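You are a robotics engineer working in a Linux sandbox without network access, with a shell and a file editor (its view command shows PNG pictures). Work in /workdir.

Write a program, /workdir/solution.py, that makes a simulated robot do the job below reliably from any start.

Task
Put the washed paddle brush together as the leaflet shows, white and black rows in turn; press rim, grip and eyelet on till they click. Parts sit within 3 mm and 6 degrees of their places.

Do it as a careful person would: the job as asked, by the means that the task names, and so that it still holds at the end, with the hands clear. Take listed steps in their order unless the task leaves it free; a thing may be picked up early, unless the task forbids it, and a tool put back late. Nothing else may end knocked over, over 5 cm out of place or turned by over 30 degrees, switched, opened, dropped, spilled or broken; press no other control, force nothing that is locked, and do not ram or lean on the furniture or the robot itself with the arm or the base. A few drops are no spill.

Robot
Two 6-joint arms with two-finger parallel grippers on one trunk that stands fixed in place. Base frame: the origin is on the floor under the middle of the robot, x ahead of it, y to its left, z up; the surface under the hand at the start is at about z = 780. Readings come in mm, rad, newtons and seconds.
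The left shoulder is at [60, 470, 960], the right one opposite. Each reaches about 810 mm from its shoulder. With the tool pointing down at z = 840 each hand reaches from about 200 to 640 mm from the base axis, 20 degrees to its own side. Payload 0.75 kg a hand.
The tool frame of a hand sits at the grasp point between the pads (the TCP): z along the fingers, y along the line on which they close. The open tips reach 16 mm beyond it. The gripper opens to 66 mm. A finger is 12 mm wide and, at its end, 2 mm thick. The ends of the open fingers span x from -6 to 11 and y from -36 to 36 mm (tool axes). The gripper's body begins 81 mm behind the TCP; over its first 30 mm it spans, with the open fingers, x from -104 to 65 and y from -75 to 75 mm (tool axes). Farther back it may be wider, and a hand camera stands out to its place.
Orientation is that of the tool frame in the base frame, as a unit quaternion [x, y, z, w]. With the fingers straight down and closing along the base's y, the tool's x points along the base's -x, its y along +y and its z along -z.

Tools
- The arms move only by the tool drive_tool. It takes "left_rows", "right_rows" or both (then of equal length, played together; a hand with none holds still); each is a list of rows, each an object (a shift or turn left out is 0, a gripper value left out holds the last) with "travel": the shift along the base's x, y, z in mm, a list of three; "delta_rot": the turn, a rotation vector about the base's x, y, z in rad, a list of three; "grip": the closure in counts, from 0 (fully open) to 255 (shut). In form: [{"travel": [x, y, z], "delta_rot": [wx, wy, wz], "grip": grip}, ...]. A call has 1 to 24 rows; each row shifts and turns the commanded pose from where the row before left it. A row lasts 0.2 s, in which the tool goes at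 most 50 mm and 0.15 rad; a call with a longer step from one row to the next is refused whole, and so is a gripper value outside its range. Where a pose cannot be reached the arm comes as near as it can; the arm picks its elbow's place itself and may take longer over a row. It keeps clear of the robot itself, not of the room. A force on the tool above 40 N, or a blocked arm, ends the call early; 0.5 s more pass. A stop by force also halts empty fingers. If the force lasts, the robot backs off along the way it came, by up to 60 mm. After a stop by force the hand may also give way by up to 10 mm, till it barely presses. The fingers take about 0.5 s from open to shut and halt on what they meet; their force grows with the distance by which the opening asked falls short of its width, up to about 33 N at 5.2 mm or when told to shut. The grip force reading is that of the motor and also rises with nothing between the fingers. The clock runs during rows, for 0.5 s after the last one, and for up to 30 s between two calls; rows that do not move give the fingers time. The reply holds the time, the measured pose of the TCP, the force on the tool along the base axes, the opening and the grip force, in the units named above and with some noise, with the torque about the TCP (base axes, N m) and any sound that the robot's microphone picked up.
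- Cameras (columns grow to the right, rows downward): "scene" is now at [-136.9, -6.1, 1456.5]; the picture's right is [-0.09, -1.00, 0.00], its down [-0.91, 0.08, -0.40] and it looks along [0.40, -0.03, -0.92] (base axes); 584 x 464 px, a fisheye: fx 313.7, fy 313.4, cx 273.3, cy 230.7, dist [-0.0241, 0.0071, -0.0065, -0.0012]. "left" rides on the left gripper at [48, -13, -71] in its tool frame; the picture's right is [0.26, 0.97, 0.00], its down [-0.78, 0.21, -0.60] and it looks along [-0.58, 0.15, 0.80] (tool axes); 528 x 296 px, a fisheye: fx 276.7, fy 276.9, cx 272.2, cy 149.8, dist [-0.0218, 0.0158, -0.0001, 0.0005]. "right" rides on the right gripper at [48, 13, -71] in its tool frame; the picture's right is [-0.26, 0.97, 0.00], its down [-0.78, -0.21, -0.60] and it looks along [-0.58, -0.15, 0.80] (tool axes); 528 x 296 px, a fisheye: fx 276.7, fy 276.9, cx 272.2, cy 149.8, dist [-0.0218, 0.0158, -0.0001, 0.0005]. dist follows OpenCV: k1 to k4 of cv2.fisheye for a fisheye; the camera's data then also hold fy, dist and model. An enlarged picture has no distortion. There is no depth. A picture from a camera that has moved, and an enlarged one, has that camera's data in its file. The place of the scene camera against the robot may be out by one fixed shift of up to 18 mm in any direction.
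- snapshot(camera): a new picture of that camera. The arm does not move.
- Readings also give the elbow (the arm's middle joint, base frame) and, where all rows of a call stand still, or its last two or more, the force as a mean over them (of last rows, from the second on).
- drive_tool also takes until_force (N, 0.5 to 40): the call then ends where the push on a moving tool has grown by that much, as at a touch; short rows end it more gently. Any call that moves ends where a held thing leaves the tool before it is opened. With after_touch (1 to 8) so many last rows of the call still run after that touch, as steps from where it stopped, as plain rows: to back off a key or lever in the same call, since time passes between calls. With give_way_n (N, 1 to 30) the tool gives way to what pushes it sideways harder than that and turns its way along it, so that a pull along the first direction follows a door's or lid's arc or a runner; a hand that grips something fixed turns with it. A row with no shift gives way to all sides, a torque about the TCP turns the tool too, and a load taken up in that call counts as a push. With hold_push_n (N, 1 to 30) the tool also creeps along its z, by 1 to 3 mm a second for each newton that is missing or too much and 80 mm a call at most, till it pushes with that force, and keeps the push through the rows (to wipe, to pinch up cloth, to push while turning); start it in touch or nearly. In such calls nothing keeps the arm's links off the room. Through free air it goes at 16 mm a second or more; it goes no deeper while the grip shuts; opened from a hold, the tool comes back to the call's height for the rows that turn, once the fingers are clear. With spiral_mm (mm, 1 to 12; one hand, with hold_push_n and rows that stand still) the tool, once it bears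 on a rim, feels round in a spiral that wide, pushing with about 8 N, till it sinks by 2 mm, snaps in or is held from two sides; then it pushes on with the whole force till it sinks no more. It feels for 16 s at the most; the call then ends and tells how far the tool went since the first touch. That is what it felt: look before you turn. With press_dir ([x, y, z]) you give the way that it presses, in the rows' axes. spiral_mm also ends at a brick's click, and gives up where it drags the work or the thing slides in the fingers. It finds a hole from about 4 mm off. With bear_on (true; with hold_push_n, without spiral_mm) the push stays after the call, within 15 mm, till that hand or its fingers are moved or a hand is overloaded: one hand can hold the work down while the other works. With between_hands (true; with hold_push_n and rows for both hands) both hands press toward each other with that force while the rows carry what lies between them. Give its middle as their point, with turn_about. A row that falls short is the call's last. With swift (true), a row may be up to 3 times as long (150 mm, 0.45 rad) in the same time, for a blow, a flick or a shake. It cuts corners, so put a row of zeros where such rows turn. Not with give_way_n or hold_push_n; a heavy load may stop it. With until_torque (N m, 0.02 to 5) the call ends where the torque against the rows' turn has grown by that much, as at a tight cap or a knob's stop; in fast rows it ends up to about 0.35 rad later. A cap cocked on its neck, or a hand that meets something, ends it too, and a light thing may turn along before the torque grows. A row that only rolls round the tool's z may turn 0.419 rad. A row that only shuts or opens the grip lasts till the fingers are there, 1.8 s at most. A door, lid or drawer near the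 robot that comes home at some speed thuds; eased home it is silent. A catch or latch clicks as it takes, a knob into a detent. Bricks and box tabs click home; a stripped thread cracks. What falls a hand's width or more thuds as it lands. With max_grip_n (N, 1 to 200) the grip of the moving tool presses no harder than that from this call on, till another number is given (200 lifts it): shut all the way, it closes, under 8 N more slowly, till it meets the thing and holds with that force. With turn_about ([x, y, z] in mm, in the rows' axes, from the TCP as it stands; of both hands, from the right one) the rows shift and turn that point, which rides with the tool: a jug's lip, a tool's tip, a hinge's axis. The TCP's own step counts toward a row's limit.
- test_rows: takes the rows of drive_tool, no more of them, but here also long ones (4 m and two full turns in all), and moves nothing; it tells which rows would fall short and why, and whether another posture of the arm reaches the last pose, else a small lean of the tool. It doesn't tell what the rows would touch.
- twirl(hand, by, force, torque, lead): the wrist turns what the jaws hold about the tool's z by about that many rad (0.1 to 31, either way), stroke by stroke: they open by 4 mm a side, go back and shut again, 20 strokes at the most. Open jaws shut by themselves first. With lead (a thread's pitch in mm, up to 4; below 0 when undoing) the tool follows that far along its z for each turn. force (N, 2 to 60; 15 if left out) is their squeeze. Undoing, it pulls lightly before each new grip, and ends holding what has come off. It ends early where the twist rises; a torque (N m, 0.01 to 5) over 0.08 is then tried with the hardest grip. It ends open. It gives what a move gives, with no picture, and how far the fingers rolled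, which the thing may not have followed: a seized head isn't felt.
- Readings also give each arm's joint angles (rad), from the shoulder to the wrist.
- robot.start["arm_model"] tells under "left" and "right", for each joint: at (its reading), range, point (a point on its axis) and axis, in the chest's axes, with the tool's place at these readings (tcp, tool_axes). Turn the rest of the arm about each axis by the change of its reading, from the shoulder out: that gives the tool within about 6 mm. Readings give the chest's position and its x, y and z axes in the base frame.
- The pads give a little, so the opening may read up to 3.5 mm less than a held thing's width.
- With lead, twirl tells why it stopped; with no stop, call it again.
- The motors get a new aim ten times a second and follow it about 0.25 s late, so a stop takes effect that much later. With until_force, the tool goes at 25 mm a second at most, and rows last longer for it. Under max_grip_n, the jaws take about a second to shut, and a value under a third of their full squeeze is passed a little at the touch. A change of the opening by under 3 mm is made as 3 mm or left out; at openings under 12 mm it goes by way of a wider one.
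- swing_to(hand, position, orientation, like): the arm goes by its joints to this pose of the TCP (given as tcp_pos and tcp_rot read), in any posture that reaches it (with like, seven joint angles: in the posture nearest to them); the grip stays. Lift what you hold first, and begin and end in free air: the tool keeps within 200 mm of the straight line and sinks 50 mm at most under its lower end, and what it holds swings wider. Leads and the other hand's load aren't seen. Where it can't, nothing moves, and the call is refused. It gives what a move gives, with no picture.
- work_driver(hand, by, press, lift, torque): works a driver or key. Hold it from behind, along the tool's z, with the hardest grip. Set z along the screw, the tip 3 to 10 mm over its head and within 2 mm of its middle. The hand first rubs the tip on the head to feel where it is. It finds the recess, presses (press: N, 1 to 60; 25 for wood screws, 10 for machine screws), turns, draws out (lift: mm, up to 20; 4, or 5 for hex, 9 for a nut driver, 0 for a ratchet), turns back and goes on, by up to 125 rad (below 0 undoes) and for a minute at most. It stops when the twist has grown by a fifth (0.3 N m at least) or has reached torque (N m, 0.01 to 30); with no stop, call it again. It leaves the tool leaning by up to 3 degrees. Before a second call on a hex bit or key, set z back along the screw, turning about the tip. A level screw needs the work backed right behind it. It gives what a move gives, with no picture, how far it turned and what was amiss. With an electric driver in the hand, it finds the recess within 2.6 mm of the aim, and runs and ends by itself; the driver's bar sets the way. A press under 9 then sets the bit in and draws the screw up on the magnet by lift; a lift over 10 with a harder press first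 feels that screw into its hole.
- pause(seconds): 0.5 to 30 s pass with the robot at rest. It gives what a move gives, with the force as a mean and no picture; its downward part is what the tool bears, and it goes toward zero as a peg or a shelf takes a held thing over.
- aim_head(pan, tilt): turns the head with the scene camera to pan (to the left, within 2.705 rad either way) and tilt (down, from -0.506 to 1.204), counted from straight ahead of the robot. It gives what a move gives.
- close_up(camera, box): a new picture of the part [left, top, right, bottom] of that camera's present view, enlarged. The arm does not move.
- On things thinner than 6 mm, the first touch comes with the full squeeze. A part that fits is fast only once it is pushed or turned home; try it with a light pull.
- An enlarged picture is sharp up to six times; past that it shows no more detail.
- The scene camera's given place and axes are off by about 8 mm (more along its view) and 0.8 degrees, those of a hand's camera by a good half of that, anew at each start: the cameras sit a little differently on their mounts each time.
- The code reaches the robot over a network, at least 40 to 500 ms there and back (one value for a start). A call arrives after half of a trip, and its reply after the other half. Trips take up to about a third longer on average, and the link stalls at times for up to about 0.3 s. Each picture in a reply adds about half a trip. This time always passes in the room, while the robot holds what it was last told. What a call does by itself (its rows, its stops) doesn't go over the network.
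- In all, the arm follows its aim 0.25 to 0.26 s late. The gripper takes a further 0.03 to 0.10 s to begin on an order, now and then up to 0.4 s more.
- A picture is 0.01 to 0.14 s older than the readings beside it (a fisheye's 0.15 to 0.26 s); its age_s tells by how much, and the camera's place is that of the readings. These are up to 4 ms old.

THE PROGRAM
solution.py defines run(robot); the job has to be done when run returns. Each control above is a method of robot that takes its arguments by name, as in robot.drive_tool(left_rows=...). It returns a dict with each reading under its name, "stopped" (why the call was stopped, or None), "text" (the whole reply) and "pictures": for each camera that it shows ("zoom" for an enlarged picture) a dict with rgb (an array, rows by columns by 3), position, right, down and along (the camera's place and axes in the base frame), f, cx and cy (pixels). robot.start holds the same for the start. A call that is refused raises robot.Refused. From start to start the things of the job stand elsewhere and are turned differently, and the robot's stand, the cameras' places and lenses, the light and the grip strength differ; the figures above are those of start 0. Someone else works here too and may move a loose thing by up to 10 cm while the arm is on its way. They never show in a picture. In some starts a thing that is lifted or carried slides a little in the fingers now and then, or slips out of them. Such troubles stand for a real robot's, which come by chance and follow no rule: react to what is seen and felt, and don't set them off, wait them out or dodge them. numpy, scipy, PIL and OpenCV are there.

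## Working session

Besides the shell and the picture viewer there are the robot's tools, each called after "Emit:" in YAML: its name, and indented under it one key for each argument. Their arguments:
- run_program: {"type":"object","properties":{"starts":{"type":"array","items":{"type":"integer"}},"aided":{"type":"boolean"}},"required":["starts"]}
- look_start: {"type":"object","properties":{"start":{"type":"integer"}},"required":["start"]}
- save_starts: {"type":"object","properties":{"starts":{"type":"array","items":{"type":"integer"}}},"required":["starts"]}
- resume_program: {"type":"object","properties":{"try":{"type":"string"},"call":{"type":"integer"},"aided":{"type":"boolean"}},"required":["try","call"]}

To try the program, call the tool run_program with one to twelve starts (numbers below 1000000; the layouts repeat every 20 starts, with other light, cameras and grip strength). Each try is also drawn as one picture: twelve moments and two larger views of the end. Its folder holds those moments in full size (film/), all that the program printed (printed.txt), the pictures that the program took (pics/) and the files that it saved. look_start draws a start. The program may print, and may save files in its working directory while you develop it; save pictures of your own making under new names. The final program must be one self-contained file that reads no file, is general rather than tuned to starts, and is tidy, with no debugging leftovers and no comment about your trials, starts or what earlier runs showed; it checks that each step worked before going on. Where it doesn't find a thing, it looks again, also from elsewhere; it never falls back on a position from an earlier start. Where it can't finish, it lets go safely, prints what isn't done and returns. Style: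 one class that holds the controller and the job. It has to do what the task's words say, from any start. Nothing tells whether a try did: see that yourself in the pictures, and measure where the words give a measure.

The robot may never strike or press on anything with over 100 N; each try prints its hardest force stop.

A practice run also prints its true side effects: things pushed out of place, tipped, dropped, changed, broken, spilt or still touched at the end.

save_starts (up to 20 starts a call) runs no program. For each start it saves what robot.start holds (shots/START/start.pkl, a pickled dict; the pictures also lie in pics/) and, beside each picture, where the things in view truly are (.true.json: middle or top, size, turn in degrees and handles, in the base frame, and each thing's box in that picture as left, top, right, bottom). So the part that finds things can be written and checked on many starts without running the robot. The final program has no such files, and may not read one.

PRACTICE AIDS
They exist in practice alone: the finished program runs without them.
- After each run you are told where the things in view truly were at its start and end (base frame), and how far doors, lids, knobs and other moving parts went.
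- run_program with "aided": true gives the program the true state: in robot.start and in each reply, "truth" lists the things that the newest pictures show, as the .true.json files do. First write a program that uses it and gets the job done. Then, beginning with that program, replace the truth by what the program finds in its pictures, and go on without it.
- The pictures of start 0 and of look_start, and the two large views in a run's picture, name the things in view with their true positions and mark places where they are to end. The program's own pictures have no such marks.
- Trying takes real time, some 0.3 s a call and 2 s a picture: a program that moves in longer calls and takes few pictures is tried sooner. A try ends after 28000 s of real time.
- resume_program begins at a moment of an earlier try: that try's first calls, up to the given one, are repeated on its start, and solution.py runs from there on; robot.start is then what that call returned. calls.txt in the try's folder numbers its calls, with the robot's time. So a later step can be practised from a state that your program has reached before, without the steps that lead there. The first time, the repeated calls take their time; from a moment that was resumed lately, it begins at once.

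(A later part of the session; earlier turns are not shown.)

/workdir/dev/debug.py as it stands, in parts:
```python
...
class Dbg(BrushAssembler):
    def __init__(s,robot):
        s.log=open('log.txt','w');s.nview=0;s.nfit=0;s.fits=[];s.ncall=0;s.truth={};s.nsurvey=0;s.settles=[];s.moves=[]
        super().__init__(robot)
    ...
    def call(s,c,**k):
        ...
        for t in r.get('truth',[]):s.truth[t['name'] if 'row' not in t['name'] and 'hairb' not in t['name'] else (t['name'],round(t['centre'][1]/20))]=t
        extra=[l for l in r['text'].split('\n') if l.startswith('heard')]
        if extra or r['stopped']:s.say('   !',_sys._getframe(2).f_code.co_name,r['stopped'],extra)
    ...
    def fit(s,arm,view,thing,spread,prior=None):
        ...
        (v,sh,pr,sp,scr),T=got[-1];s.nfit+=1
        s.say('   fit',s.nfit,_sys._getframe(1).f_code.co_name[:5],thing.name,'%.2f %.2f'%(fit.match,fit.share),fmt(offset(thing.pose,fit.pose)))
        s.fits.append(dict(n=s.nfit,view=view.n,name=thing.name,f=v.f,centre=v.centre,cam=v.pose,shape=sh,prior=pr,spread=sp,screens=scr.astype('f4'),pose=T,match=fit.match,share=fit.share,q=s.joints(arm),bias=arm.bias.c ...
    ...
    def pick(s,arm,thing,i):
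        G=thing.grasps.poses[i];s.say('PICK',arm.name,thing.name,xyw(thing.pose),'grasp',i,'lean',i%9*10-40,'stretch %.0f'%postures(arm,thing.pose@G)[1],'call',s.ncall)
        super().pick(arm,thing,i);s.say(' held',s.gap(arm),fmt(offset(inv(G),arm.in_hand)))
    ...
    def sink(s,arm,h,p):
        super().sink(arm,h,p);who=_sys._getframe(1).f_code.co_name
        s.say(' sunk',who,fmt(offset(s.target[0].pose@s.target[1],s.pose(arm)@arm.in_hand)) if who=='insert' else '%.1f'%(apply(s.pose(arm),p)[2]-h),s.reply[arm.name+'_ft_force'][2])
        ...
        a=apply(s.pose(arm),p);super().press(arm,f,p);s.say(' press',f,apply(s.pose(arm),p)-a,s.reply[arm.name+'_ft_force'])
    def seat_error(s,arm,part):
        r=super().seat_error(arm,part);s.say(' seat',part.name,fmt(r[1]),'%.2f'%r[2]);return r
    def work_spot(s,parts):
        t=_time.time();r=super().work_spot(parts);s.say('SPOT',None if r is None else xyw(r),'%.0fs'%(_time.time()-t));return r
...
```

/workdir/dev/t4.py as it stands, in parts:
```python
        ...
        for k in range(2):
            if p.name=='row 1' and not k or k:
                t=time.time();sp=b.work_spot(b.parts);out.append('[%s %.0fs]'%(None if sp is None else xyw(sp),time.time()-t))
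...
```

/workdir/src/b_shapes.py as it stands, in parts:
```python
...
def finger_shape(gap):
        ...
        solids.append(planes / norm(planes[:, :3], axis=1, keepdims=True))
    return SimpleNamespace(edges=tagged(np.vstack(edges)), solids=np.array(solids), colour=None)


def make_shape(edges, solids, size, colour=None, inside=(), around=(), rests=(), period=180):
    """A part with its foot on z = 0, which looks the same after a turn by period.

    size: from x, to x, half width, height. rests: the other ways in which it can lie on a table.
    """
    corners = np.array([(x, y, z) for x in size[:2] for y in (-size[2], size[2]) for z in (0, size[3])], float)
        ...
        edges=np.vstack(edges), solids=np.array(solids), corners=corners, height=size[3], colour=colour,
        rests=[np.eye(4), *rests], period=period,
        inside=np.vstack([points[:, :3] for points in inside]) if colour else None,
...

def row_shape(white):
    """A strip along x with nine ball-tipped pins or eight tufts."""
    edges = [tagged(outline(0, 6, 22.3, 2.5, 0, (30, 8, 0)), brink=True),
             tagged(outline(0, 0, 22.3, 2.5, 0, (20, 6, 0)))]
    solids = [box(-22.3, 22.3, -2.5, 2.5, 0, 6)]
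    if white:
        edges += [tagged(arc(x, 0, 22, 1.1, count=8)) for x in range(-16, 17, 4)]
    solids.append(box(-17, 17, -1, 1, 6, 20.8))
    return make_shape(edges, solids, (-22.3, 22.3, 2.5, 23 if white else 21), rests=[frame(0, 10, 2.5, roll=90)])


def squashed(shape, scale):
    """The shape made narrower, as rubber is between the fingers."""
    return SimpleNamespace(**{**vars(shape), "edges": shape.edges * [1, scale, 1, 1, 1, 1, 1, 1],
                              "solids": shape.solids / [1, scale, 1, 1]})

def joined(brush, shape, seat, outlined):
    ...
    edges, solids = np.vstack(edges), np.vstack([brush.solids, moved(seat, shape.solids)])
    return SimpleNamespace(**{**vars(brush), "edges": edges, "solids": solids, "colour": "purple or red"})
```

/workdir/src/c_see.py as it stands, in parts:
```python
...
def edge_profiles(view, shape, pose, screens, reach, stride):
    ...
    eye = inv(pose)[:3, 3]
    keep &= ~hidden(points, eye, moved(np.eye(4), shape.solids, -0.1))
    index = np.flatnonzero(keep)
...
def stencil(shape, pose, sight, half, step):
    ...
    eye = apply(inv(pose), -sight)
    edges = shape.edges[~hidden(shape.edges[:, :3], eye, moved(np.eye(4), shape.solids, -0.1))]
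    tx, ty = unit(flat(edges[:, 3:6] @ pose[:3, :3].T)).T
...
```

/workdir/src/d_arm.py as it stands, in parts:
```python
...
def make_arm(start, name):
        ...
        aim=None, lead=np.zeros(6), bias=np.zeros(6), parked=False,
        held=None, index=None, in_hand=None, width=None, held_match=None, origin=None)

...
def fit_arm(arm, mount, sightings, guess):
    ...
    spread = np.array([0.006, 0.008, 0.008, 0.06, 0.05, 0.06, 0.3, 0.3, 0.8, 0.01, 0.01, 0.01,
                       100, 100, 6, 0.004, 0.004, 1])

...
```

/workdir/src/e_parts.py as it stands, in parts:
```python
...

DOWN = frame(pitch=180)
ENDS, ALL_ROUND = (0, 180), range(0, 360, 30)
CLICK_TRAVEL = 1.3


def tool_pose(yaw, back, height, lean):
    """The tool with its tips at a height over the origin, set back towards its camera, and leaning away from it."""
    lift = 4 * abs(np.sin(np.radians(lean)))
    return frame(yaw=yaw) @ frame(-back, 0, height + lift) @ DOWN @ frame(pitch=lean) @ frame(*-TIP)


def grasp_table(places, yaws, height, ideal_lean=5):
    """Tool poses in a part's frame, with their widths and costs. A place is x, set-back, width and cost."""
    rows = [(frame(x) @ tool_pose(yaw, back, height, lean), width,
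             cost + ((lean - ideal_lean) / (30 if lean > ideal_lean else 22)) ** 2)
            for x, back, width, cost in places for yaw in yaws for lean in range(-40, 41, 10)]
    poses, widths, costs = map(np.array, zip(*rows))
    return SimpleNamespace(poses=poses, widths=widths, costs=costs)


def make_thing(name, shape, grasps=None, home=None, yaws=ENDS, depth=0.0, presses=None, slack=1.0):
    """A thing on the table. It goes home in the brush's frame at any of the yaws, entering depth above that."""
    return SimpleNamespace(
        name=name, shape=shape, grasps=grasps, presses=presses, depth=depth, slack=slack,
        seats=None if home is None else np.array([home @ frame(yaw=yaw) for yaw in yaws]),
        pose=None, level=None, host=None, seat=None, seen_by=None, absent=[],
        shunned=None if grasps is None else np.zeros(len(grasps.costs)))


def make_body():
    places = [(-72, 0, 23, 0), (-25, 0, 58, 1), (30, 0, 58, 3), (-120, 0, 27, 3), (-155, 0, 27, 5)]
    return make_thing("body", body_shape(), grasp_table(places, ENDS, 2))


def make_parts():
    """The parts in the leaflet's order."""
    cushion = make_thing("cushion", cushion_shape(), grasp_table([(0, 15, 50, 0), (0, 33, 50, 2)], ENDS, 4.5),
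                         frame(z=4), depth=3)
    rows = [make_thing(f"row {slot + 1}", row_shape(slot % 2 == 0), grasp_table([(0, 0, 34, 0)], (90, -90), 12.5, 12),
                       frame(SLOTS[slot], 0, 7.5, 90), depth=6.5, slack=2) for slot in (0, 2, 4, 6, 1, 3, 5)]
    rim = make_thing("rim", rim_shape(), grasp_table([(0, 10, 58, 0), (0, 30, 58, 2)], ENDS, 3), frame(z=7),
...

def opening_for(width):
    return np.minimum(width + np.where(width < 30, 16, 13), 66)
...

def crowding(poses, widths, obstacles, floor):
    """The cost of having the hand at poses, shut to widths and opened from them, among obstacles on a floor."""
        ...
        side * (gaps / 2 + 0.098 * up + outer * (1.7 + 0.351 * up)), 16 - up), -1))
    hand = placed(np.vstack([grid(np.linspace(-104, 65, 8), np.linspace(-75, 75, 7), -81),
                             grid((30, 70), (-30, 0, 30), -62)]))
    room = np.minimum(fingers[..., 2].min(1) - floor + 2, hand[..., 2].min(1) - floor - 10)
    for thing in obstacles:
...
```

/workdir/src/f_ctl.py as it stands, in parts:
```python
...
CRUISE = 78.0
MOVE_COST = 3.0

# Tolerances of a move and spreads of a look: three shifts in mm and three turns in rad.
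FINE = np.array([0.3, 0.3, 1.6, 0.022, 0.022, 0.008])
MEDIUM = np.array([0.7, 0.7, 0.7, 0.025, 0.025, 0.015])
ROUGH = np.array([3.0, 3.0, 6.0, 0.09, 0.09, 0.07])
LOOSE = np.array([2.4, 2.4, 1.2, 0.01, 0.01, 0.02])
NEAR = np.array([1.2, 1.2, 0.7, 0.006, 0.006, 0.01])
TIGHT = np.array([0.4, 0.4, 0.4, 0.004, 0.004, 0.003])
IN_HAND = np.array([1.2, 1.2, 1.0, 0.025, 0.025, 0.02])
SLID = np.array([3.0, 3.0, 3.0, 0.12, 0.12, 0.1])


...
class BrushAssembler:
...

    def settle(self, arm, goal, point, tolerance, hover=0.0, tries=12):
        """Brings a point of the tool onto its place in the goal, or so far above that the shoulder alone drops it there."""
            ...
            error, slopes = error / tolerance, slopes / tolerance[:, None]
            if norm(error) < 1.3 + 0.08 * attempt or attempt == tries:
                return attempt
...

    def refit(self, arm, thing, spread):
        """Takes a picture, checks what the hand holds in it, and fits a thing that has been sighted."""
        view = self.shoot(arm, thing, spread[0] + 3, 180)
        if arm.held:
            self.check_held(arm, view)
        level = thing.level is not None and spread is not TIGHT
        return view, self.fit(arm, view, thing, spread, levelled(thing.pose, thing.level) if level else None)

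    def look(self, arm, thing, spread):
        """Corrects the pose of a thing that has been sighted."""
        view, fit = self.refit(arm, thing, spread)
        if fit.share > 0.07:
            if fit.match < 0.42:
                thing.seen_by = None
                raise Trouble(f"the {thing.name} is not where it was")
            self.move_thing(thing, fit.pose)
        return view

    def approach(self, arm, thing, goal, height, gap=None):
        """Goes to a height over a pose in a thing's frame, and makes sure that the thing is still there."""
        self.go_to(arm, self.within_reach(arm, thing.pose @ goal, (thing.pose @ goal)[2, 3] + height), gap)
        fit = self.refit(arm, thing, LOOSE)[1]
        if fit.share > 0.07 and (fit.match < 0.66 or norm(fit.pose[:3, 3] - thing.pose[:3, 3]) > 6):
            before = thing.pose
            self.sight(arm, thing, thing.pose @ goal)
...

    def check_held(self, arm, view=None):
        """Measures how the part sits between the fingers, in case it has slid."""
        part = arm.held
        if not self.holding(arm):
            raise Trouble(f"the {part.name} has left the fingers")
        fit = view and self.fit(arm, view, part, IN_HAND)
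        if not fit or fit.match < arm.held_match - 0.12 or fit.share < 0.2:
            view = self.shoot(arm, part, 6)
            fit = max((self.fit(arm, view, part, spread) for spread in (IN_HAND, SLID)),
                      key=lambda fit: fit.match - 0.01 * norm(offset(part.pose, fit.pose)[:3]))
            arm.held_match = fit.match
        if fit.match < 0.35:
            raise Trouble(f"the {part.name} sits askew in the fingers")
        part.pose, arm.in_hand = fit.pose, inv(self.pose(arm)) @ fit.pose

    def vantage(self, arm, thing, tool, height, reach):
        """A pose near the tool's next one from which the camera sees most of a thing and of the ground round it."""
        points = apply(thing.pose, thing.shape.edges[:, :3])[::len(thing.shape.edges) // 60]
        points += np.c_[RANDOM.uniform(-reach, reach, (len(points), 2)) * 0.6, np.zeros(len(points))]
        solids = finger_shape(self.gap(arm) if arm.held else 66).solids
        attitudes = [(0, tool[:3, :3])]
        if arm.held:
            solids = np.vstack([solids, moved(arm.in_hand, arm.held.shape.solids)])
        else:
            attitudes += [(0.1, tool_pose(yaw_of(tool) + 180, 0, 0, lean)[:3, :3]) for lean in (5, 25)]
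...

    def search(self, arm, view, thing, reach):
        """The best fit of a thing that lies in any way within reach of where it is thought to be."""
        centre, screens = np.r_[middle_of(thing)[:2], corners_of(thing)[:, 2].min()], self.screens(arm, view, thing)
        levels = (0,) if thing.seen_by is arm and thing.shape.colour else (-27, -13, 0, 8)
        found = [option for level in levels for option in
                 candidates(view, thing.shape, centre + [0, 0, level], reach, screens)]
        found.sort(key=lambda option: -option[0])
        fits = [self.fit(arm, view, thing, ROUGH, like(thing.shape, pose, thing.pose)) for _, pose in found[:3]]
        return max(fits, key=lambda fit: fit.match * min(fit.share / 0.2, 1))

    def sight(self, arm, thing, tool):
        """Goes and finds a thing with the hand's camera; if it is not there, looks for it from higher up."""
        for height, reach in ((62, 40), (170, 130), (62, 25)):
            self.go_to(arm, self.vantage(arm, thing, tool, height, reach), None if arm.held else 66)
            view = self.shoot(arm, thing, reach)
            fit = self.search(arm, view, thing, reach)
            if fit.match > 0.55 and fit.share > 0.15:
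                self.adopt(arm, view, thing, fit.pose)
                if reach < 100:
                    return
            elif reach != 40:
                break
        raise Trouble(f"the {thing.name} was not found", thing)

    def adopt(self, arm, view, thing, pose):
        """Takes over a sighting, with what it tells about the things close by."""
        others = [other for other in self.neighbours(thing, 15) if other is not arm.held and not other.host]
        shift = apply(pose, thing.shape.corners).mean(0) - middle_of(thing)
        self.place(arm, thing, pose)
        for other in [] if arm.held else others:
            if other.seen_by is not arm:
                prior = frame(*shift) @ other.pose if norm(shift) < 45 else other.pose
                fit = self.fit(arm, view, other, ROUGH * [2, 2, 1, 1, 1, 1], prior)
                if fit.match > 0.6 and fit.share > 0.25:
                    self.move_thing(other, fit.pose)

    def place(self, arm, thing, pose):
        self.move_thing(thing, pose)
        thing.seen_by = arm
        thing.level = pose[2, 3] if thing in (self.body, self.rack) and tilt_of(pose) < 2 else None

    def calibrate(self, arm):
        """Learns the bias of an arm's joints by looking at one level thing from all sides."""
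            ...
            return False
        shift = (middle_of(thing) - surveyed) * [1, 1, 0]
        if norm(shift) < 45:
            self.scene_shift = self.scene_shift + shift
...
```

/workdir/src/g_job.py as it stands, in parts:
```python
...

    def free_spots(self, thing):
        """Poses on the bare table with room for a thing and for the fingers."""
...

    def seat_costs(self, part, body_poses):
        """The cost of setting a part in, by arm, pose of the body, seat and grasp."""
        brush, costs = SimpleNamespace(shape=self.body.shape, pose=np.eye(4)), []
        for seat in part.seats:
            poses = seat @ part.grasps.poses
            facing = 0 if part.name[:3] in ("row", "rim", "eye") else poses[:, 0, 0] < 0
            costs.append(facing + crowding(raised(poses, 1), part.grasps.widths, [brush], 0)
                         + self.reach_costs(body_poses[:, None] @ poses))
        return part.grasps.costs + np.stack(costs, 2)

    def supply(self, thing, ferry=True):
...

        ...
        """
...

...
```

View /workdir/v/a.png

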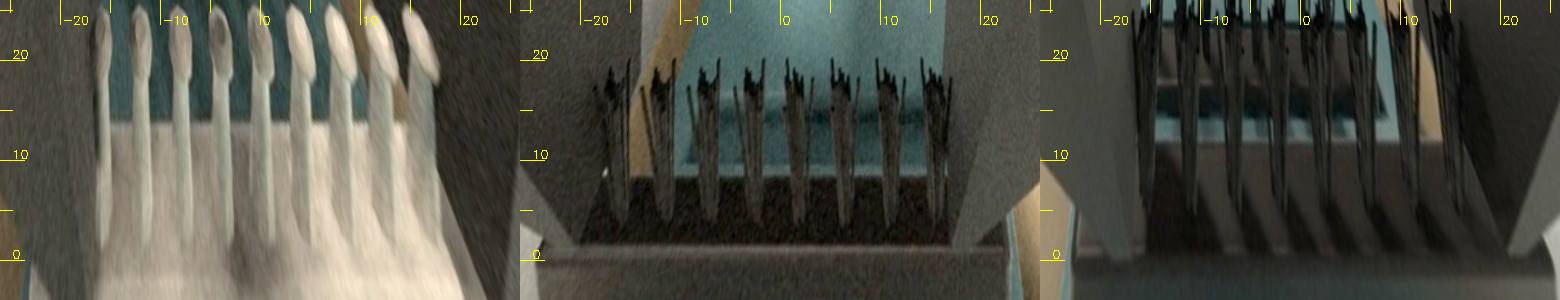

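```bash
cd /workdir; cp -r src dev/src_021; python3 - <<'E'
import sys;sys.path.insert(0,'dev')
from ed import *
# ---- shapes
sub('src/b_shapes.py','''def make_shape(edges, solids, size, colour=None, inside=(), around=(), rests=(), period=180):
    """A part with its foot on z = 0, which looks the same after a turn by period.

    size: from x, to x, half width, height. rests: the other ways in which it can lie on a table.
    """''','''def make_shape(edges, solids, size, colour=None, inside=(), around=(), rests=(), period=180, opaque=None):
    """A part with its foot on z = 0, which looks the same after a turn by period.

    size: from x, to x, half width, height. rests: the other ways in which it can lie on a table.
    opaque: the solids that hide its own edges, where these are finer than the room that it takes.
    """''','''        rests=[np.eye(4), *rests], period=period,''','''        rests=[np.eye(4), *rests], period=period, opaque=np.array(opaque or solids),''',
'''    return SimpleNamespace(edges=tagged(np.vstack(edges)), solids=np.array(solids), colour=None)''','''    return make_shape([tagged(np.vstack(edges))], solids, (0, 0, 0, 0))''',
'''                              "solids": shape.solids / [1, scale, 1, 1]})''','''                              "opaque": shape.opaque / [1, scale, 1, 1]})''',
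'''"solids": solids, "colour": "purple or red"})''','''"solids": solids, "opaque": solids,
                              "colour": "purple or red"})''')
cut('src/b_shapes.py','def row_shape(white):','def squashed','''def row_shape(white):
    """A strip along x with nine ball-tipped pins or eight tufts."""
    edges = [tagged(outline(0, 6, 22.3, 2.5, 0, (30, 8, 0)), brink=True),
             tagged(outline(0, 0, 22.3, 2.5, 0, (24, 6, 0)))]
    strip, pins = box(-22.3, 22.3, -2.5, 2.5, 0, 6), []
    for x in np.arange(-16, 17, 4) if white else np.arange(-15.75, 16, 4.5):
        edges += [tagged(line((x + side * 0.75, 0, 11), (x + side * (0.75 if white else 1.1), 0, 19), 4))
                  for side in (-1, 1)]
        edges.append(tagged(arc(x, 0, 22, 1.1, count=6) if white else line((x - 1, 0, 20.3), (x + 1, 0, 20.3))))
        pins.append(box(x - 0.7, x + 0.7, -0.7, 0.7, 6, 20))
    return make_shape(edges, [strip, box(-17, 17, -1, 1, 6, 21)], (-22.3, 22.3, 2.5, 23 if white else 21),
                      rests=[frame(0, 16, 2.5, roll=90)], opaque=[strip, *pins])


''')
sub('src/c_see.py','keep &= ~hidden(points, eye, moved(np.eye(4), shape.solids, -0.1))','keep &= ~hidden(points, eye, moved(np.eye(4), shape.opaque, -0.1))',
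'edges = shape.edges[~hidden(shape.edges[:, :3], eye, moved(np.eye(4), shape.solids, -0.1))]','edges = shape.edges[~hidden(shape.edges[:, :3], eye, moved(np.eye(4), shape.opaque, -0.1))]')
sub('src/d_arm.py','100, 100, 6, 0.004, 0.004, 1])','100, 100, 1, 0.003, 0.003, 1])',
'held=None, index=None, in_hand=None, width=None, held_match=None, origin=None)','calibrated=False, held=None, index=None, in_hand=None, anchor=None, width=None, held_match=None, origin=None)')

# ---- parts
cut('src/e_parts.py','DOWN = frame(pitch=180)','def opening_for','''DOWN = frame(pitch=180)
ENDS, ALL_ROUND = (0, 180), range(0, 360, 30)
LEANS = range(-45, 46, 10)
CLICK_TRAVEL = 1.3


def tool_pose(yaw, back, height, lean, lift=4.0):
    """The tool with its tips at a height over the origin, set back towards its camera, and leaning away from it.

    Leaning tips are raised by up to lift; with no lift given, their lowest corners are what is placed.
    """
    point, lift = (TIP - [5 * np.sign(lean), 0, 0], 0) if lift is None else (TIP, lift * abs(np.sin(np.radians(lean))))
    return frame(yaw=yaw) @ frame(-back, 0, height + lift) @ DOWN @ frame(pitch=lean) @ frame(*-point)


def grasp_rows(places, yaws, height, ideal_lean=5, lift=4.0, rest=np.eye(4)):
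    """Tool poses in the frame of a part that lies in a rest, with their widths and costs.

    A place is x, set-back, width and cost.
    """
    return [(inv(rest) @ frame(x) @ tool_pose(yaw, back, height, lean, lift), width,
             cost + ((lean - ideal_lean) / (30 if lean > ideal_lean else 22)) ** 2)
            for x, back, width, cost in places for yaw in yaws for lean in LEANS]


def make_table(rows):
    poses, widths, costs = map(np.array, zip(*rows))
    return SimpleNamespace(poses=poses, widths=widths, costs=costs)


def make_thing(name, shape, grasps=None, home=None, yaws=ENDS, depth=0.0, presses=None, slack=1.0):
    """A thing on the table. It goes home in the brush's frame at any of the yaws, entering depth above that."""
    return SimpleNamespace(
        name=name, shape=shape, grasps=grasps and make_table(grasps), presses=presses and make_table(presses),
        seats=None if home is None else np.array([home @ frame(yaw=yaw) for yaw in yaws]), depth=depth, slack=slack,
        pose=None, level=None, host=None, seat=None, seen_by=None, absent=[], shunned=np.zeros(len(grasps or ())))


def make_body():
    places = [(-72, 0, 23, 0), (-25, 0, 58, 1), (30, 0, 58, 3), (-120, 0, 27, 3), (-155, 0, 27, 5)]
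    return make_thing("body", body_shape(), grasp_rows(places, ENDS, 2))


def make_row(slot):
    shape, by_pins = row_shape(slot % 2 == 0), [(0, 0, 34, 0)]
    grasps = grasp_rows(by_pins, (90, -90), 12.5, 12) + grasp_rows(by_pins, (90, -90), 0.5, 0, None, shape.rests[1])
    return make_thing(f"row {slot + 1}", shape, grasps, frame(SLOTS[slot], 0, 7.5, 90), depth=6.5, slack=1.6)


def make_parts():
    """The parts in the leaflet's order."""
    cushion = make_thing("cushion", cushion_shape(), grasp_rows([(0, 15, 50, 0), (0, 35, 50, 2)], ENDS, 4.5),
                         frame(z=4), depth=3)
    rim = make_thing("rim", rim_shape(), grasp_rows([(0, 10, 58, 0), (0, 30, 58, 2)], ENDS, 3), frame(z=7), depth=7,
                     presses=grasp_rows([(0, 0, 45, 0), (0, 18, 45, 3)], ENDS, 10, 0, None))
    grip = make_thing("grip", grip_shape(), grasp_rows([(0, 0, 15, 0), (0, 20, 15, 1.5)], ENDS, 5.5),
                      frame(GROOVE_X, 0, 6.7), depth=4.3,
                      presses=grasp_rows([(0, 0, 0, 0), (0, 12, 0, 3)], ALL_ROUND, 11.7, 0, None))
    shape = eyelet_shape()
    grasps = (grasp_rows([(0, 0, 17.5, 0)], ALL_ROUND, 10.3, 10, 1)
              + grasp_rows([(5, 0, 17.5, 0)], ENDS, 6, 0, 1, shape.rests[1]))
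    eyelet = make_thing("eyelet", shape, grasps, frame(HOLE_X, 0, 1), ALL_ROUND, depth=10,
                        presses=grasp_rows([(0, 0, 10, 0)], ALL_ROUND, 15.5, 0, None))
    return [cushion, *map(make_row, (0, 2, 4, 6, 1, 3, 5)), rim, grip, eyelet]


''')
sub('src/e_parts.py','''    hand = placed(np.vstack([grid(np.linspace(-104, 65, 8), np.linspace(-75, 75, 7), -81),
                             grid((30, 70), (-30, 0, 30), -62)]))
    room = np.minimum(fingers[..., 2].min(1) - floor + 2, hand[..., 2].min(1) - floor - 10)''','''    hand = placed(HAND)
    room = np.minimum(fingers[..., 2].min(1) - floor + 2, hand[..., 2].min(1) - floor - 8)''',
'CLICK_TRAVEL = 1.3\n','''CLICK_TRAVEL = 1.3

# The underside of the gripper's body: its rail, the bracket behind it and the camera in front.
HAND = np.vstack([grid((-28, 28), range(-75, 76, 25), -81), grid(range(-104, -30, 19), (-28, 0, 28), -81),
                  grid((40, 64), (-24, 0, 24), -63)])
''')
sub('src/e_parts.py','''def crowding(''','''def overlaps(thing, other):
    """Whether a thing lies on another, or against it."""
    points = apply(thing.pose, thing.shape.edges[:, :3])
    points[:, 2] = other.pose[2, 3] + 3
    return distance_to(other, points).min() < 2.5


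def ferried(costs, there):
    """Costs by arm and grasp if a thing may be set down and taken anew, given those of holding it at each spot."""
    by_spot = (costs[:, None] + there).min((0, 2)) + MOVE_COST
    return np.minimum(costs, (by_spot[:, None] + there).min(1, initial=np.inf)), by_spot


def crowding(''','LEANS = range(-45, 46, 10)\n','LEANS = range(-45, 46, 10)\nMOVE_COST = 3.0\n')

# ---- controller
sub('src/f_ctl.py','MOVE_COST = 3.0\n','',
'FINE = np.array([0.3, 0.3, 1.6, 0.022, 0.022, 0.008])','FINE = np.array([0.22, 0.22, 1.6, 0.018, 0.018, 0.0055])',
'''LOOSE = np.array([2.4, 2.4, 1.2, 0.01, 0.01, 0.02])
NEAR = np.array([1.2, 1.2, 0.7, 0.006, 0.006, 0.01])
TIGHT = np.array([0.4, 0.4, 0.4, 0.004, 0.004, 0.003])
IN_HAND = np.array([1.2, 1.2, 1.0, 0.025, 0.025, 0.02])
SLID = np.array([3.0, 3.0, 3.0, 0.12, 0.12, 0.1])
''','''FLAT = np.array([3.0, 3.0, 1.2, 0.004, 0.004, 0.07])
LOOSE = np.array([2.4, 2.4, 0.8, 0.004, 0.004, 0.02])
NEAR = np.array([1.2, 1.2, 0.5, 0.003, 0.003, 0.01])
TIGHT = np.array([0.5, 0.5, 0.3, 0.002, 0.002, 0.004])

# Spreads in the tool's axes: the pads leave a part free only in their own plane.
IN_HAND = np.array([1.0, 0.25, 0.8, 0.01, 0.025, 0.012])
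SLID = np.array([4.0, 0.4, 4.0, 0.03, 0.15, 0.04])
''','hover=0.0, tries=12):','hover=0.0, tries=16):','if norm(error) < 1.3 + 0.08 * attempt','if norm(error) < 1.3 + 0.07 * attempt')
cut('src/f_ctl.py','    def refit(self','    def approach(','''    def refit(self, arm, thing, spread):
        """Takes a picture, checks what the hand holds in it, and fits a thing that has been sighted."""
        view = self.shoot(arm, thing, spread[0] + 3, 180)
        if arm.held:
            self.check_held(arm, view)
        if thing.level is None:
            return view, self.fit(arm, view, thing, spread * [1, 1, 1.5, 3, 3, 1])
        firmness = 0.6 if arm.held else 1
        fit = self.fit(arm, view, thing, spread * [1, 1, *[firmness] * 3, 1], levelled(thing.pose, thing.level))
        if fit.match > 0.66:
            thing.level += (0.2 if arm.held else 1) * min(fit.share, 0.6) * (fit.pose[2, 3] - thing.level)
        return view, fit

    def look(self, arm, thing, spread):
        """Corrects the pose of a thing that has been sighted."""
        view, fit = self.refit(arm, thing, spread)
        if fit.share > 0.07:
            if fit.match < 0.42:
                thing.seen_by = None
                raise Trouble(f"the {thing.name} is not where it was")
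            self.move_thing(thing, fit.pose)
        return view

''')
sub('src/f_ctl.py','(fit.match < 0.66 or norm','(fit.match < 0.62 or norm')
cut('src/f_ctl.py','    def check_held(','    def vantage(','''    def check_held(self, arm, view=None):
        """Measures how the part sits between the fingers, in case it has slid."""
        part = arm.held
        self.rest()
        if not self.holding(arm):
            raise Trouble(f"the {part.name} has left the fingers")

        def fit(spread, in_hand):
            return self.fit(arm, view, part, np.sqrt(spread.reshape(2, 3) ** 2 @ in_hand[:3, :3] ** 2).ravel(),
                            self.pose(arm) @ in_hand)

        best = view and fit(IN_HAND, arm.anchor)
        if not best or best.match < arm.held_match - 0.1 or best.share < 0.15:
            view = self.shoot(arm, part, 8)
            best, slid = fit(IN_HAND, arm.anchor), fit(SLID, arm.in_hand)
            if slid.match > best.match + 0.06 or arm.held_match is None:
                best = slid if slid.match > best.match + 0.06 else best
                arm.anchor = inv(self.pose(arm)) @ best.pose
            arm.held_match = best.match
        if best.match < 0.35:
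            raise Trouble(f"the {part.name} sits askew in the fingers")
        part.pose, arm.in_hand = best.pose, inv(self.pose(arm)) @ best.pose

''')
cut('src/f_ctl.py','    def search(self','    def calibrate(','''    def search(self, arm, view, thing, reach):
        """The best fit of a thing that lies in any way within reach of where it is thought to be; flat if it can."""
        screens, fits = self.screens(arm, view, thing), []
        found = {level: candidates(view, thing.shape, np.r_[middle_of(thing)[:2], TABLE + level], reach, screens)
                 for level in (0, 8, -13, -27)}
        for _, pose in sorted(sum(found.values(), []), key=lambda option: -option[0])[:3]:
            fits.append((0, self.fit(arm, view, thing, ROUGH, like(thing.shape, pose, thing.pose))))
        bonus = 0.2 if thing in (self.body, self.rack) else 0.04
        for _, pose in found[0][:2] if arm.calibrated else ():
            fits.append((bonus, self.fit(arm, view, thing, FLAT, like(thing.shape, pose, thing.pose))))
        return max(fits, key=lambda option: (option[0] + option[1].match) * min(option[1].share / 0.2, 1))[1]

    def sight(self, arm, thing, tool):
        """Goes and finds a thing with the hand's camera; if it is not there, looks for it from higher up."""
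        for height, reach in ((62, 40), (170, 130), (62, 25)):
            self.go_to(arm, self.vantage(arm, thing, tool, height, reach), None if arm.held else 66)
            view = self.shoot(arm, thing, reach)
            fit = self.search(arm, view, thing, reach)
            if fit.match > 0.55 and fit.share > 0.15:
                self.adopt(arm, view, thing, fit.pose)
                if reach < 100:
                    return
            elif reach != 40:
                break
        raise Trouble(f"the {thing.name} was not found", thing)

    def adopt(self, arm, view, thing, pose):
        """Takes over a sighting, with what it tells about the things close by."""
        others = [other for other in self.neighbours(thing, 15) if other is not arm.held and not other.host]
        shift = apply(pose, thing.shape.corners).mean(0) - middle_of(thing)
        self.place(arm, thing, pose)
        for other in [] if arm.held else others:
            if other.seen_by is not arm:
                prior = frame(*shift[:2]) @ other.pose if norm(shift) < 20 else other.pose
                flat = other in (self.body, self.rack) and arm.calibrated
                fit = self.fit(arm, view, other, (FLAT if flat else ROUGH) * [2, 2, 1, 1, 1, 1], prior)
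                if fit.match > 0.6 and fit.share > 0.25:
                    self.move_thing(other, fit.pose)
                    other.seen_by = None

    def place(self, arm, thing, pose):
        self.move_thing(thing, pose)
        thing.seen_by, thing.level = arm, pose[2, 3] if tilt_of(pose) < 1.2 else None

''')
sub('src/f_ctl.py','''        shift = (middle_of(thing) - surveyed) * [1, 1, 0]
''','''        arm.calibrated, shift = True, (middle_of(thing) - surveyed) * [1, 1, 0]
''')

# ---- job
cut('src/g_job.py','    def free_spots(','    def seat_costs(','''    def free_spots(self, thing, rest, count):
        """Up to so many poses on the bare table with room for a thing and for the fingers, and their costs."""
        yaws = range(0, thing.shape.period or 1 if rest[2, 2] > 0.9 else 360, 15)
        turned = np.array([frame(yaw=yaw) @ rest for yaw in yaws])
        places = grid(AREA[0] + np.arange(0, 600, 16), AREA[1] + np.arange(0, 1050, 16), TABLE)
        room = self.bare.copy()
        for other in self.things:
            if other is not thing and not other.host:
                cv2.fillConvexPoly(room, footprint(other), 0)
        room = cv2.distanceTransform(room, cv2.DIST_L2, 5)
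        places = places[room[tuple((places[:, :2] - AREA).astype(int).T)] > 25]
        spots = np.tile(turned, (len(places), 1, 1))
        spots[:, :3, 3] += np.repeat(places, len(turned), 0)
        rim = thing.shape.edges[:, :3][::len(thing.shape.edges) // 60]
        cells = rim @ spots[:, :2, :3].transpose(0, 2, 1) + spots[:, None, :2, 3] - AREA
        clear = sample(room, cells[..., ::-1], cv2.BORDER_CONSTANT).min(1)
        keep = np.random.default_rng(0).permutation(np.flatnonzero(clear > 20))[:count]
        return spots[keep], 2 * np.exp(-(clear[keep] - 20) / 8)

    def reach_costs(self, poses):
        return np.array([strain(arm, poses) for arm in self.arms])

    def table_costs(self, thing, count=2000):
        """Free spots, and the cost of holding a thing there by arm, spot and grasp."""
        grasps, all_spots, all_costs = thing.grasps, [], []
        for rest in thing.shape.rests[:2]:
            spots, tightness = self.free_spots(thing, rest, count)
            holding = grasps.costs + crowding(rest @ grasps.poses, grasps.widths, [], 0) + (rest[2, 2] < 0.9)
            costs, usable = np.full((2, len(spots), len(holding)), np.inf), np.isfinite(holding)
            costs[..., usable] = (holding[usable] + tightness[:, None]
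                                  + self.reach_costs(spots[:, None] @ grasps.poses[usable]))
            all_spots.append(spots)
            all_costs.append(costs)
        return np.concatenate(all_spots), np.concatenate(all_costs, 1)

''')
cut('src/g_job.py','    def seat_costs(','    # ------------------------------------------------------------ picking up','''    def seat_costs(self, part, body_poses):
        """The cost of setting a part in, by arm, pose of the body, seat and grasp."""
        brush = SimpleNamespace(shape=self.body.shape, pose=np.eye(4))
        costs = np.full((2, len(body_poses), len(part.seats), len(part.grasps.costs)), np.inf)
        for index, seat in enumerate(part.seats):
            poses = seat @ part.grasps.poses
            holding = part.grasps.costs + crowding(raised(poses, 0.3 * part.depth), part.grasps.widths, [brush], 0)
            if part.name in ("cushion", "grip"):
                holding = holding + (poses[:, 0, 0] < 0)
            usable = np.isfinite(holding)
            costs[:, :, index, usable] = holding[usable] + self.reach_costs(body_poses[:, None] @ poses[usable])
        return costs

    def grasp_costs(self, thing):
        """The cost of taking a thing from where it lies, by arm and grasp."""
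        grasps, floor = thing.grasps, min(TABLE, corners_of(thing)[:, 2].min())
        poses = thing.pose @ grasps.poses
        leans = np.degrees(np.arccos(-poses[:, 2, 2].clip(-1, 1)))
        return (crowding(poses, grasps.widths, self.neighbours(thing, 120), floor) + (leans / 40) ** 2
                + np.where(leans < 55, thing.shunned, np.inf) + self.reach_costs(poses))

    def supply(self, thing):
        """By arm and grasp, the least cost of getting a thing into the hand."""
        costs = self.grasp_costs(thing)
        if thing.host:
            return costs
        there = self.table_costs(thing)[1]
        return ferried(ferried(costs, there)[0], there)[0]

    def plan(self, thing, goal_costs):
        """The cost of getting a thing to a goal that costs so much by arm and grasp, and the first move.

        A move is an arm, a grasp, and the spot where the thing is set down to be taken anew, if any.
        """
        taking, onward = self.grasp_costs(thing), goal_costs
        if (taking + goal_costs).min() > MOVE_COST + 2:
            spots, there = self.table_costs(thing)
            onward, by_spot = ferried(ferried(goal_costs, there)[0], there)
        side, index = np.unravel_index((taking + onward).argmin(), taking.shape)
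        direct = goal_costs[side, index] <= onward[side, index]
        spot = None if direct else spots[(by_spot + there[side, :, index]).argmin()]
        return (taking + onward).min(), (self.arms[side], index, spot)

    def work_spot(self, parts):
        """Where the body lies best for these parts, the first of which can't wait. None if it may stay."""
        spots, there = self.table_costs(self.body, 12000)
        moving = MOVE_COST + (self.supply(self.body)[:, None] + there).min((0, 2))
        keep = np.argsort(moving)[:min(np.isfinite(moving).sum(), 4000)]
        spots, total = np.concatenate([[self.body.pose], spots[keep]]), np.r_[0, moving[keep]]
        for part in parts:
            costs = (self.supply(part)[:, None, None] + self.seat_costs(part, spots)).min((0, 2, 3))
            total += np.minimum(costs, 1000 if part is parts[0] else 25)
            keep = np.argsort(total)[:1500 if len(part.seats) < 4 else 1]
            spots, total = spots[keep], total[keep]
        return None if np.allclose(spots[0], self.body.pose) else spots[0]

''')
cut('src/g_job.py','''        in_hand = inv(self.pose(arm)) @ thing.pose
''','    def put(self','''        if apply(self.pose(arm), TIP + grid((-5, 5), (0,), 0))[:, 2].min() < corners_of(thing)[:, 2].min() + 2 and (
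                thing.pose[2, 2] < 0.5):
            self.sink(arm, apply(self.pose(arm), TIP)[2] - 4, TIP)
        tips = grasp @ frame(*TIP)
        miss = offset(thing.pose @ tips, self.pose(arm) @ frame(*TIP))
        self.set_gap(arm, 0)
        if not width - 5 < self.gap(arm) < width + 2:
            self.set_gap(arm, opening_for(width))
            guide.seen_by = None
            raise Trouble(f"the fingers did not close on the {thing.name}")
        arm.in_hand = arm.anchor = frame(*TIP) @ inv(nudge(tips, miss * [1, 0, 1, 0, 1, 0]))
        arm.held, arm.held_match, arm.width, arm.origin = thing, None, width, (thing.host, thing.seat, thing.pose)
        thing.host, thing.shunned = None, thing.shunned * 0.5
        self.rise(arm, 42)
        self.check_held(arm)

    def let_go(self, arm):
        thing = arm.held
        thing.pose, thing.level, arm.held = self.pose(arm) @ arm.in_hand, None, None
        self.set_gap(arm, opening_for(arm.width))
        self.rise(arm, 30)

''')
sub('src/g_job.py','''                break
        self.let_go(arm)
''','''                break
        arm.held.seen_by = None
        self.let_go(arm)
''')
cut('src/g_job.py','''        def height_now():''','    def press_home(','''        if host.seen_by is not arm:
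            self.sight(arm, host, goal(0))
        self.approach(arm, host, seat @ inv(arm.in_hand), 30)
        self.travel(arm, goal(part.depth + 12), stride=8)
        rest, shift = CLICK_TRAVEL if part.presses else 0, np.zeros(2)
        for attempt in range(10):
            dither = RANDOM.normal(0, 0.12 * min(attempt, 5), 2)
            self.look(arm, host, LOOSE if attempt else NEAR)
            self.arrive(arm, goal(part.depth + 6.5))
            for slack in (3, part.slack):
                self.settle(arm, frame(*shift + dither) @ goal(part.depth - 0.5), arm.in_hand[:3, 3],
                            FINE * [slack, slack, 1, 1, 1, slack], 5.5)
                if slack > part.slack:
                    self.look(arm, host, TIGHT)
            self.sink(arm, (host.pose @ seat)[2, 3] + rest - 2, arm.in_hand[:3, 3])
            self.look(arm, host, LOOSE)
            if standing_out(part, host.pose @ seat) < rest + (0.55 + 0.03 * attempt) * (part.depth - rest):
                part.seen_by = arm
                return self.let_go(arm)
            shift = np.clip(shift - 0.3 * ((part.pose - host.pose @ seat)[:2, 3] - dither), -1, 1)
            self.rise(arm, part.depth + 12 - offset(host.pose @ seat, part.pose)[2])
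        raise Trouble(f"the {part.name} does not go in")

    # ------------------------------------------------------------ the job

    def inspect(self, arm, part):
        """Looks at a part that has been let go. Gives its seat if it is in there, or ready to be pressed home."""
        view = self.look(arm, self.body, LOOSE)
        seat = min(part.seats, key=lambda seat: norm(offset(self.body.pose @ seat, part.pose)[3:]))
        rest = CLICK_TRAVEL if part.presses else 0
        prior = raised(self.body.pose @ seat, rest)
        fit = self.fit(arm, view, part, np.array([1.2, 1.2, 1.0, 0.03, 0.03, 0.02]), prior)
        if fit.match > 0.45 and norm(offset(prior, fit.pose)[:2]) < 2.2:
            part.pose = fit.pose
            if standing_out(part, prior) < 0.6 * part.depth:
                return seat
        part.seen_by = None
        raise Trouble(f"the {part.name} is not in its place")

''')
sub('src/g_job.py','for force in (14, 21, 27, 32, 36):','for force in (14, 20, 26, 31):',
'self.arrive(arm, goal(4))\n        self.settle(arm, goal(0), TIP, MEDIUM * [1, 1, 2.5, 1, 1, 2], 3.5)','self.arrive(arm, goal(6))\n        self.settle(arm, goal(0), TIP, MEDIUM * [0.8, 0.8, 2.5, 1, 1, 2], 5)')
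cut('src/g_job.py','    def move_body(','    def recover(','''    def clear_body(self, spared=None):
        """Takes away one part that lies on the body or against it. False if there is none."""
        if self.body.seen_by is None:
            arm = min(self.arms, key=lambda arm: norm(middle_of(self.body) - arm.shoulder))
            self.sight(arm, self.body, self.body.pose @ tool_pose(90, 0, 0, 10))
        for part in self.parts:
            if part is not spared and not part.host and overlaps(part, self.body):
                spots, costs = self.table_costs(part)
                arm = self.take(part, lambda: costs.min(1, initial=np.inf))
                if arm:
                    costs = costs[self.arms.index(arm), :, arm.index] + 0.3 * self.reach_costs(
                        frame(z=10) @ spots @ DOWN).min(0).clip(max=10) + norm(spots[:, :3, 3] - part.pose[:3, 3], axis=1) / 200
                    self.put(arm, spots[costs.argmin()])
                    return True
        return False

    def arrange(self):
        """One try at getting the body to where the arms can best work on it. True once it lies there."""
        spot, grasps = self.work_spot(self.parts), self.body.grasps
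        if spot is None:
            return True
        if self.clear_body():
            return False
        arm = self.take(self.body, lambda: grasps.costs + crowding(grasps.poses, grasps.widths, [], 0)
                        + self.reach_costs(spot @ grasps.poses))
        if arm is None:
            raise Trouble("the body cannot be moved")
        self.put(arm, spot)
        return True

    def fit_part(self, part):
        """One try at putting a part into the brush. True once it is in."""
        def goal_costs():
            return self.seat_costs(part, self.body.pose[None])[:, 0]

        arm = next((arm for arm in self.arms if arm.held is part), None)
        if arm is None and self.clear_body(part):
            return False
        arm = arm or self.take(part, lambda: goal_costs().min(1), self.body)
        if arm is None:
            self.arrange()
            return False
        clicks = self.clicks
        self.insert(arm, self.body, part.seats[goal_costs()[self.arms.index(arm), :, arm.index].argmin()])
        for _ in range(4):
            seat = self.inspect(arm, part)
            if not part.presses or self.clicks > clicks:
                self.body.shape = joined(self.body.shape, part.shape, seat, part.shape.colour is not None)
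                return True
            self.press_home(arm, part, seat)
        raise Trouble(f"the {part.name} does not click home")

''')
sub('src/g_job.py','self.persist(lambda: self.arrange() or True, 6)','self.persist(self.arrange, 8)')
sub('src/e_parts.py','''def overlaps(''','''def standing_out(part, seat):
    """How far the highest corner of a part's foot is above a seat."""
    return apply(inv(seat) @ part.pose, part.shape.corners[::2] * [0.9, 0.9, 1])[:, 2].max()


def overlaps(''')
sub('dev/debug.py',"'lean',i%9*10-40","'lean',i%10*10-45",
'''    def seat_error(s,arm,part):
        r=super().seat_error(arm,part);s.say(' seat',part.name,fmt(r[1]),'%.2f'%r[2]);return r
''','''    def inspect(s,arm,part):
        try:return super().inspect(arm,part)
        finally:
            seat=s.body.pose@min(part.seats,key=lambda seat:norm(offset(s.body.pose@seat,part.pose)[3:]));s.say(' seat',part.name,fmt(offset(seat,part.pose)),'out %.1f'%standing_out(part,seat),s.tr(part))
    def tr(s,t):
        k=[k for k,n,_ in KEYS if n==t.name];c=[x for x in s.last if (k[0] if k else 'row') in x['name']]
        if not c:return ''
        x=min(c,key=lambda x:norm(middle_of(t)-x['centre']));return 'T(%.0f %.0f %.0f y%.0f)'%(*x['centre'],x.get('yaw',0))
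    def look(s,arm,thing,spread):
        v=super().look(arm,thing,spread)
        if arm.held and spread is LOOSE and s.sunk:s.say(' contact',fmt(offset(s.target[0].pose@s.target[1],arm.held.pose)),'out %.1f'%standing_out(arm.held,s.target[0].pose@s.target[1]),s.tr(arm.held))
        s.sunk=False;return v
''',"s.settles=[];s.moves=[]","s.settles=[];s.moves=[];s.last=[];s.sunk=False",
"        extra=[l for","        s.last=r.get('truth') or s.last\n        extra=[l for",
"fmt(offset(thing.pose,fit.pose)))","fmt(offset(thing.pose,fit.pose)),'z%.1f'%fit.pose[2,3],s.tr(thing))",
"super().sink(arm,h,p);who","super().sink(arm,h,p);s.sunk=True;who")
sub('dev/t4.py',"i%9*10-40","i%10*10-45","if p.name=='row 1' and not k or k:","if p.name=='cushion' and not k or k:")
E
./build.sh dev/debug.py; (python3 dev/t4.py 0 1 2 3 4 5 6 7 8 9 > v/p1.txt & python3 dev/t4.py 10 11 12 13 14 15 16 17 18 19 > v/p2.txt; wait); cat v/p1.txt v/p2.txt
```

```text
0 [(364 -8 780 y-90 t0) 2s] [None 2s] cus:infl-45 r:0l5 r:0l15 r:0l15 r:1l25 r:1l5 r:1l5 r:2l15 rim:1r-5 gri:1l5 eye:5r25>444,24
1 [(524 8 780 y-90 t0) 7s] cus:10r-25 r:3l25 r:4l35 r:5l35 r:7r35 r:7l35 r:8l35 r:9r35 rim:9r-35 [None 6s] gri:infl-45 eye:6r5>396,-56
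2 [(332 -24 780 y165 t0) 6s] cus:1r5 r:1l15 r:1l15 r:1l5 r:0l5 r:3l5 r:2l5 r:1l-5 rim:1r5 gri:2r-5 eye:2r15
3 [None 2s] cus:2r-5 r:0l15 r:0l15 r:1l25 r:1l25 r:2l5 r:3l15 r:4l15 rim:1r-5 gri:4r5>268,24 eye:1l25
4 [(380 -24 780 y150 t0) 5s] cus:2r5 r:2l25 r:1l15 r:1l15 r:0l5 r:4l15 r:3l-15 r:1l5 rim:1r5 gri:3r-5 eye:2r15
5 [(300 8 780 y90 t0) 3s] cus:1r5 r:0l5 r:0l5 r:0l5 r:0l5 r:1l-5 r:1l-5 r:1l-5 rim:1r5 gri:1r-5 eye:0r5
6 [(380 -24 780 y-75 t0) 1s] cus:2l25 r:0l15 r:0l15 r:1l25 r:1l25 r:1l-5 r:2l15 r:3l15 rim:1r-5 gri:7r-25 eye:3l25
7 [(284 -24 780 y165 t0) 3s] cus:1r5 r:1l5 r:0l5 r:0l5 r:0l5 r:1l5 r:1l-5 r:1l-5 rim:1r5 gri:1r5 eye:1r5
8 [(332 8 780 y150 t0) 3s] cus:2r5 r:1l5 r:0l5 r:0l5 r:0l5 r:1l5 r:1l-5 r:1l-5 rim:1r5 gri:8r-25 eye:3r25
9 [(412 24 780 y-90 t0) 1s] cus:3r-15 r:0l15 r:0l15 r:0l15 r:1l25 r:1l5 r:1l5 r:2l15 rim:2r-15 gri:1l5 eye:0l5
10 [(364 56 780 y90 t0) 4s] cus:16l-45 r:0l5 r:0l5 r:0l5 r:0l5 r:1l-5 r:1l-5 r:1l-5 rim:2r25 gri:1r5 eye:0r5
11 [(332 -40 780 y150 t0) 5s] cus:7r-25 r:2l25 r:1l15 r:1l5 r:0l5 r:3l15 r:2l5 r:1l5 rim:1r5 gri:4r15 eye:1r5
12 [(428 -8 780 y165 t0) 4s] cus:4r-15 r:3l25 r:2l25 r:1l15 r:1l15 r:5l15 r:4l15 r:3l-15 rim:3r-15 gri:15r-35 eye:7r25
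13 [None 1s] [None 1s] cus:infl-45 [None 2s] r:infl-45 [None 2s] r:infl-45 [None 2s] r:infl-45 [None 2s] r:infl-45 [None 1s] r:infl-45 [None 1s] r:infl-45 [None 1s] r:infl-45 [None 1s] rim:infl-45 [None 1s] gri:infl-45 eye:6r15>412,-24
14 [(332 -40 780 y150 t0) 4s] cus:1r-5 r:2l25 r:1l15 r:1l5 r:0l5 r:3l15 r:2l5 r:1l5 rim:1r5 gri:1r-5 eye:1r5
15 [(284 -40 780 y150 t0) 6s] cus:1r5 r:1l15 r:1l5 r:0l5 r:0l5 r:2l5 r:1l5 r:1l-5 rim:1r5 gri:1r-5 eye:0r5
16 [(332 104 780 y90 t0) 2s] cus:3l-15 r:0l5 r:0l5 r:0l5 r:0l5 r:1l-5 r:1l-5 r:1l-5 rim:3r25 gri:1r5 eye:0r5
17 [(300 8 780 y90 t0) 1s] cus:2r25 r:0l5 r:0l5 r:0l5 r:0l5 r:1l-5 r:1l-5 r:1l-5 rim:1r5 gri:1r5 eye:0r5
18 [(412 -56 780 y105 t0) 3s] cus:3r15 r:4l35 r:3l25 r:2l25 r:1l15 r:6r35 r:5r25 r:3l15 rim:1r5 gri:1r5 eye:0r5
19 [(396 -8 780 y90 t0) 4s] cus:3r15 r:2l25 r:1l15 r:1l15 r:0l5 r:4l15 r:3l5 r:1l5 rim:1r15 gri:2r25 eye:1r25
```

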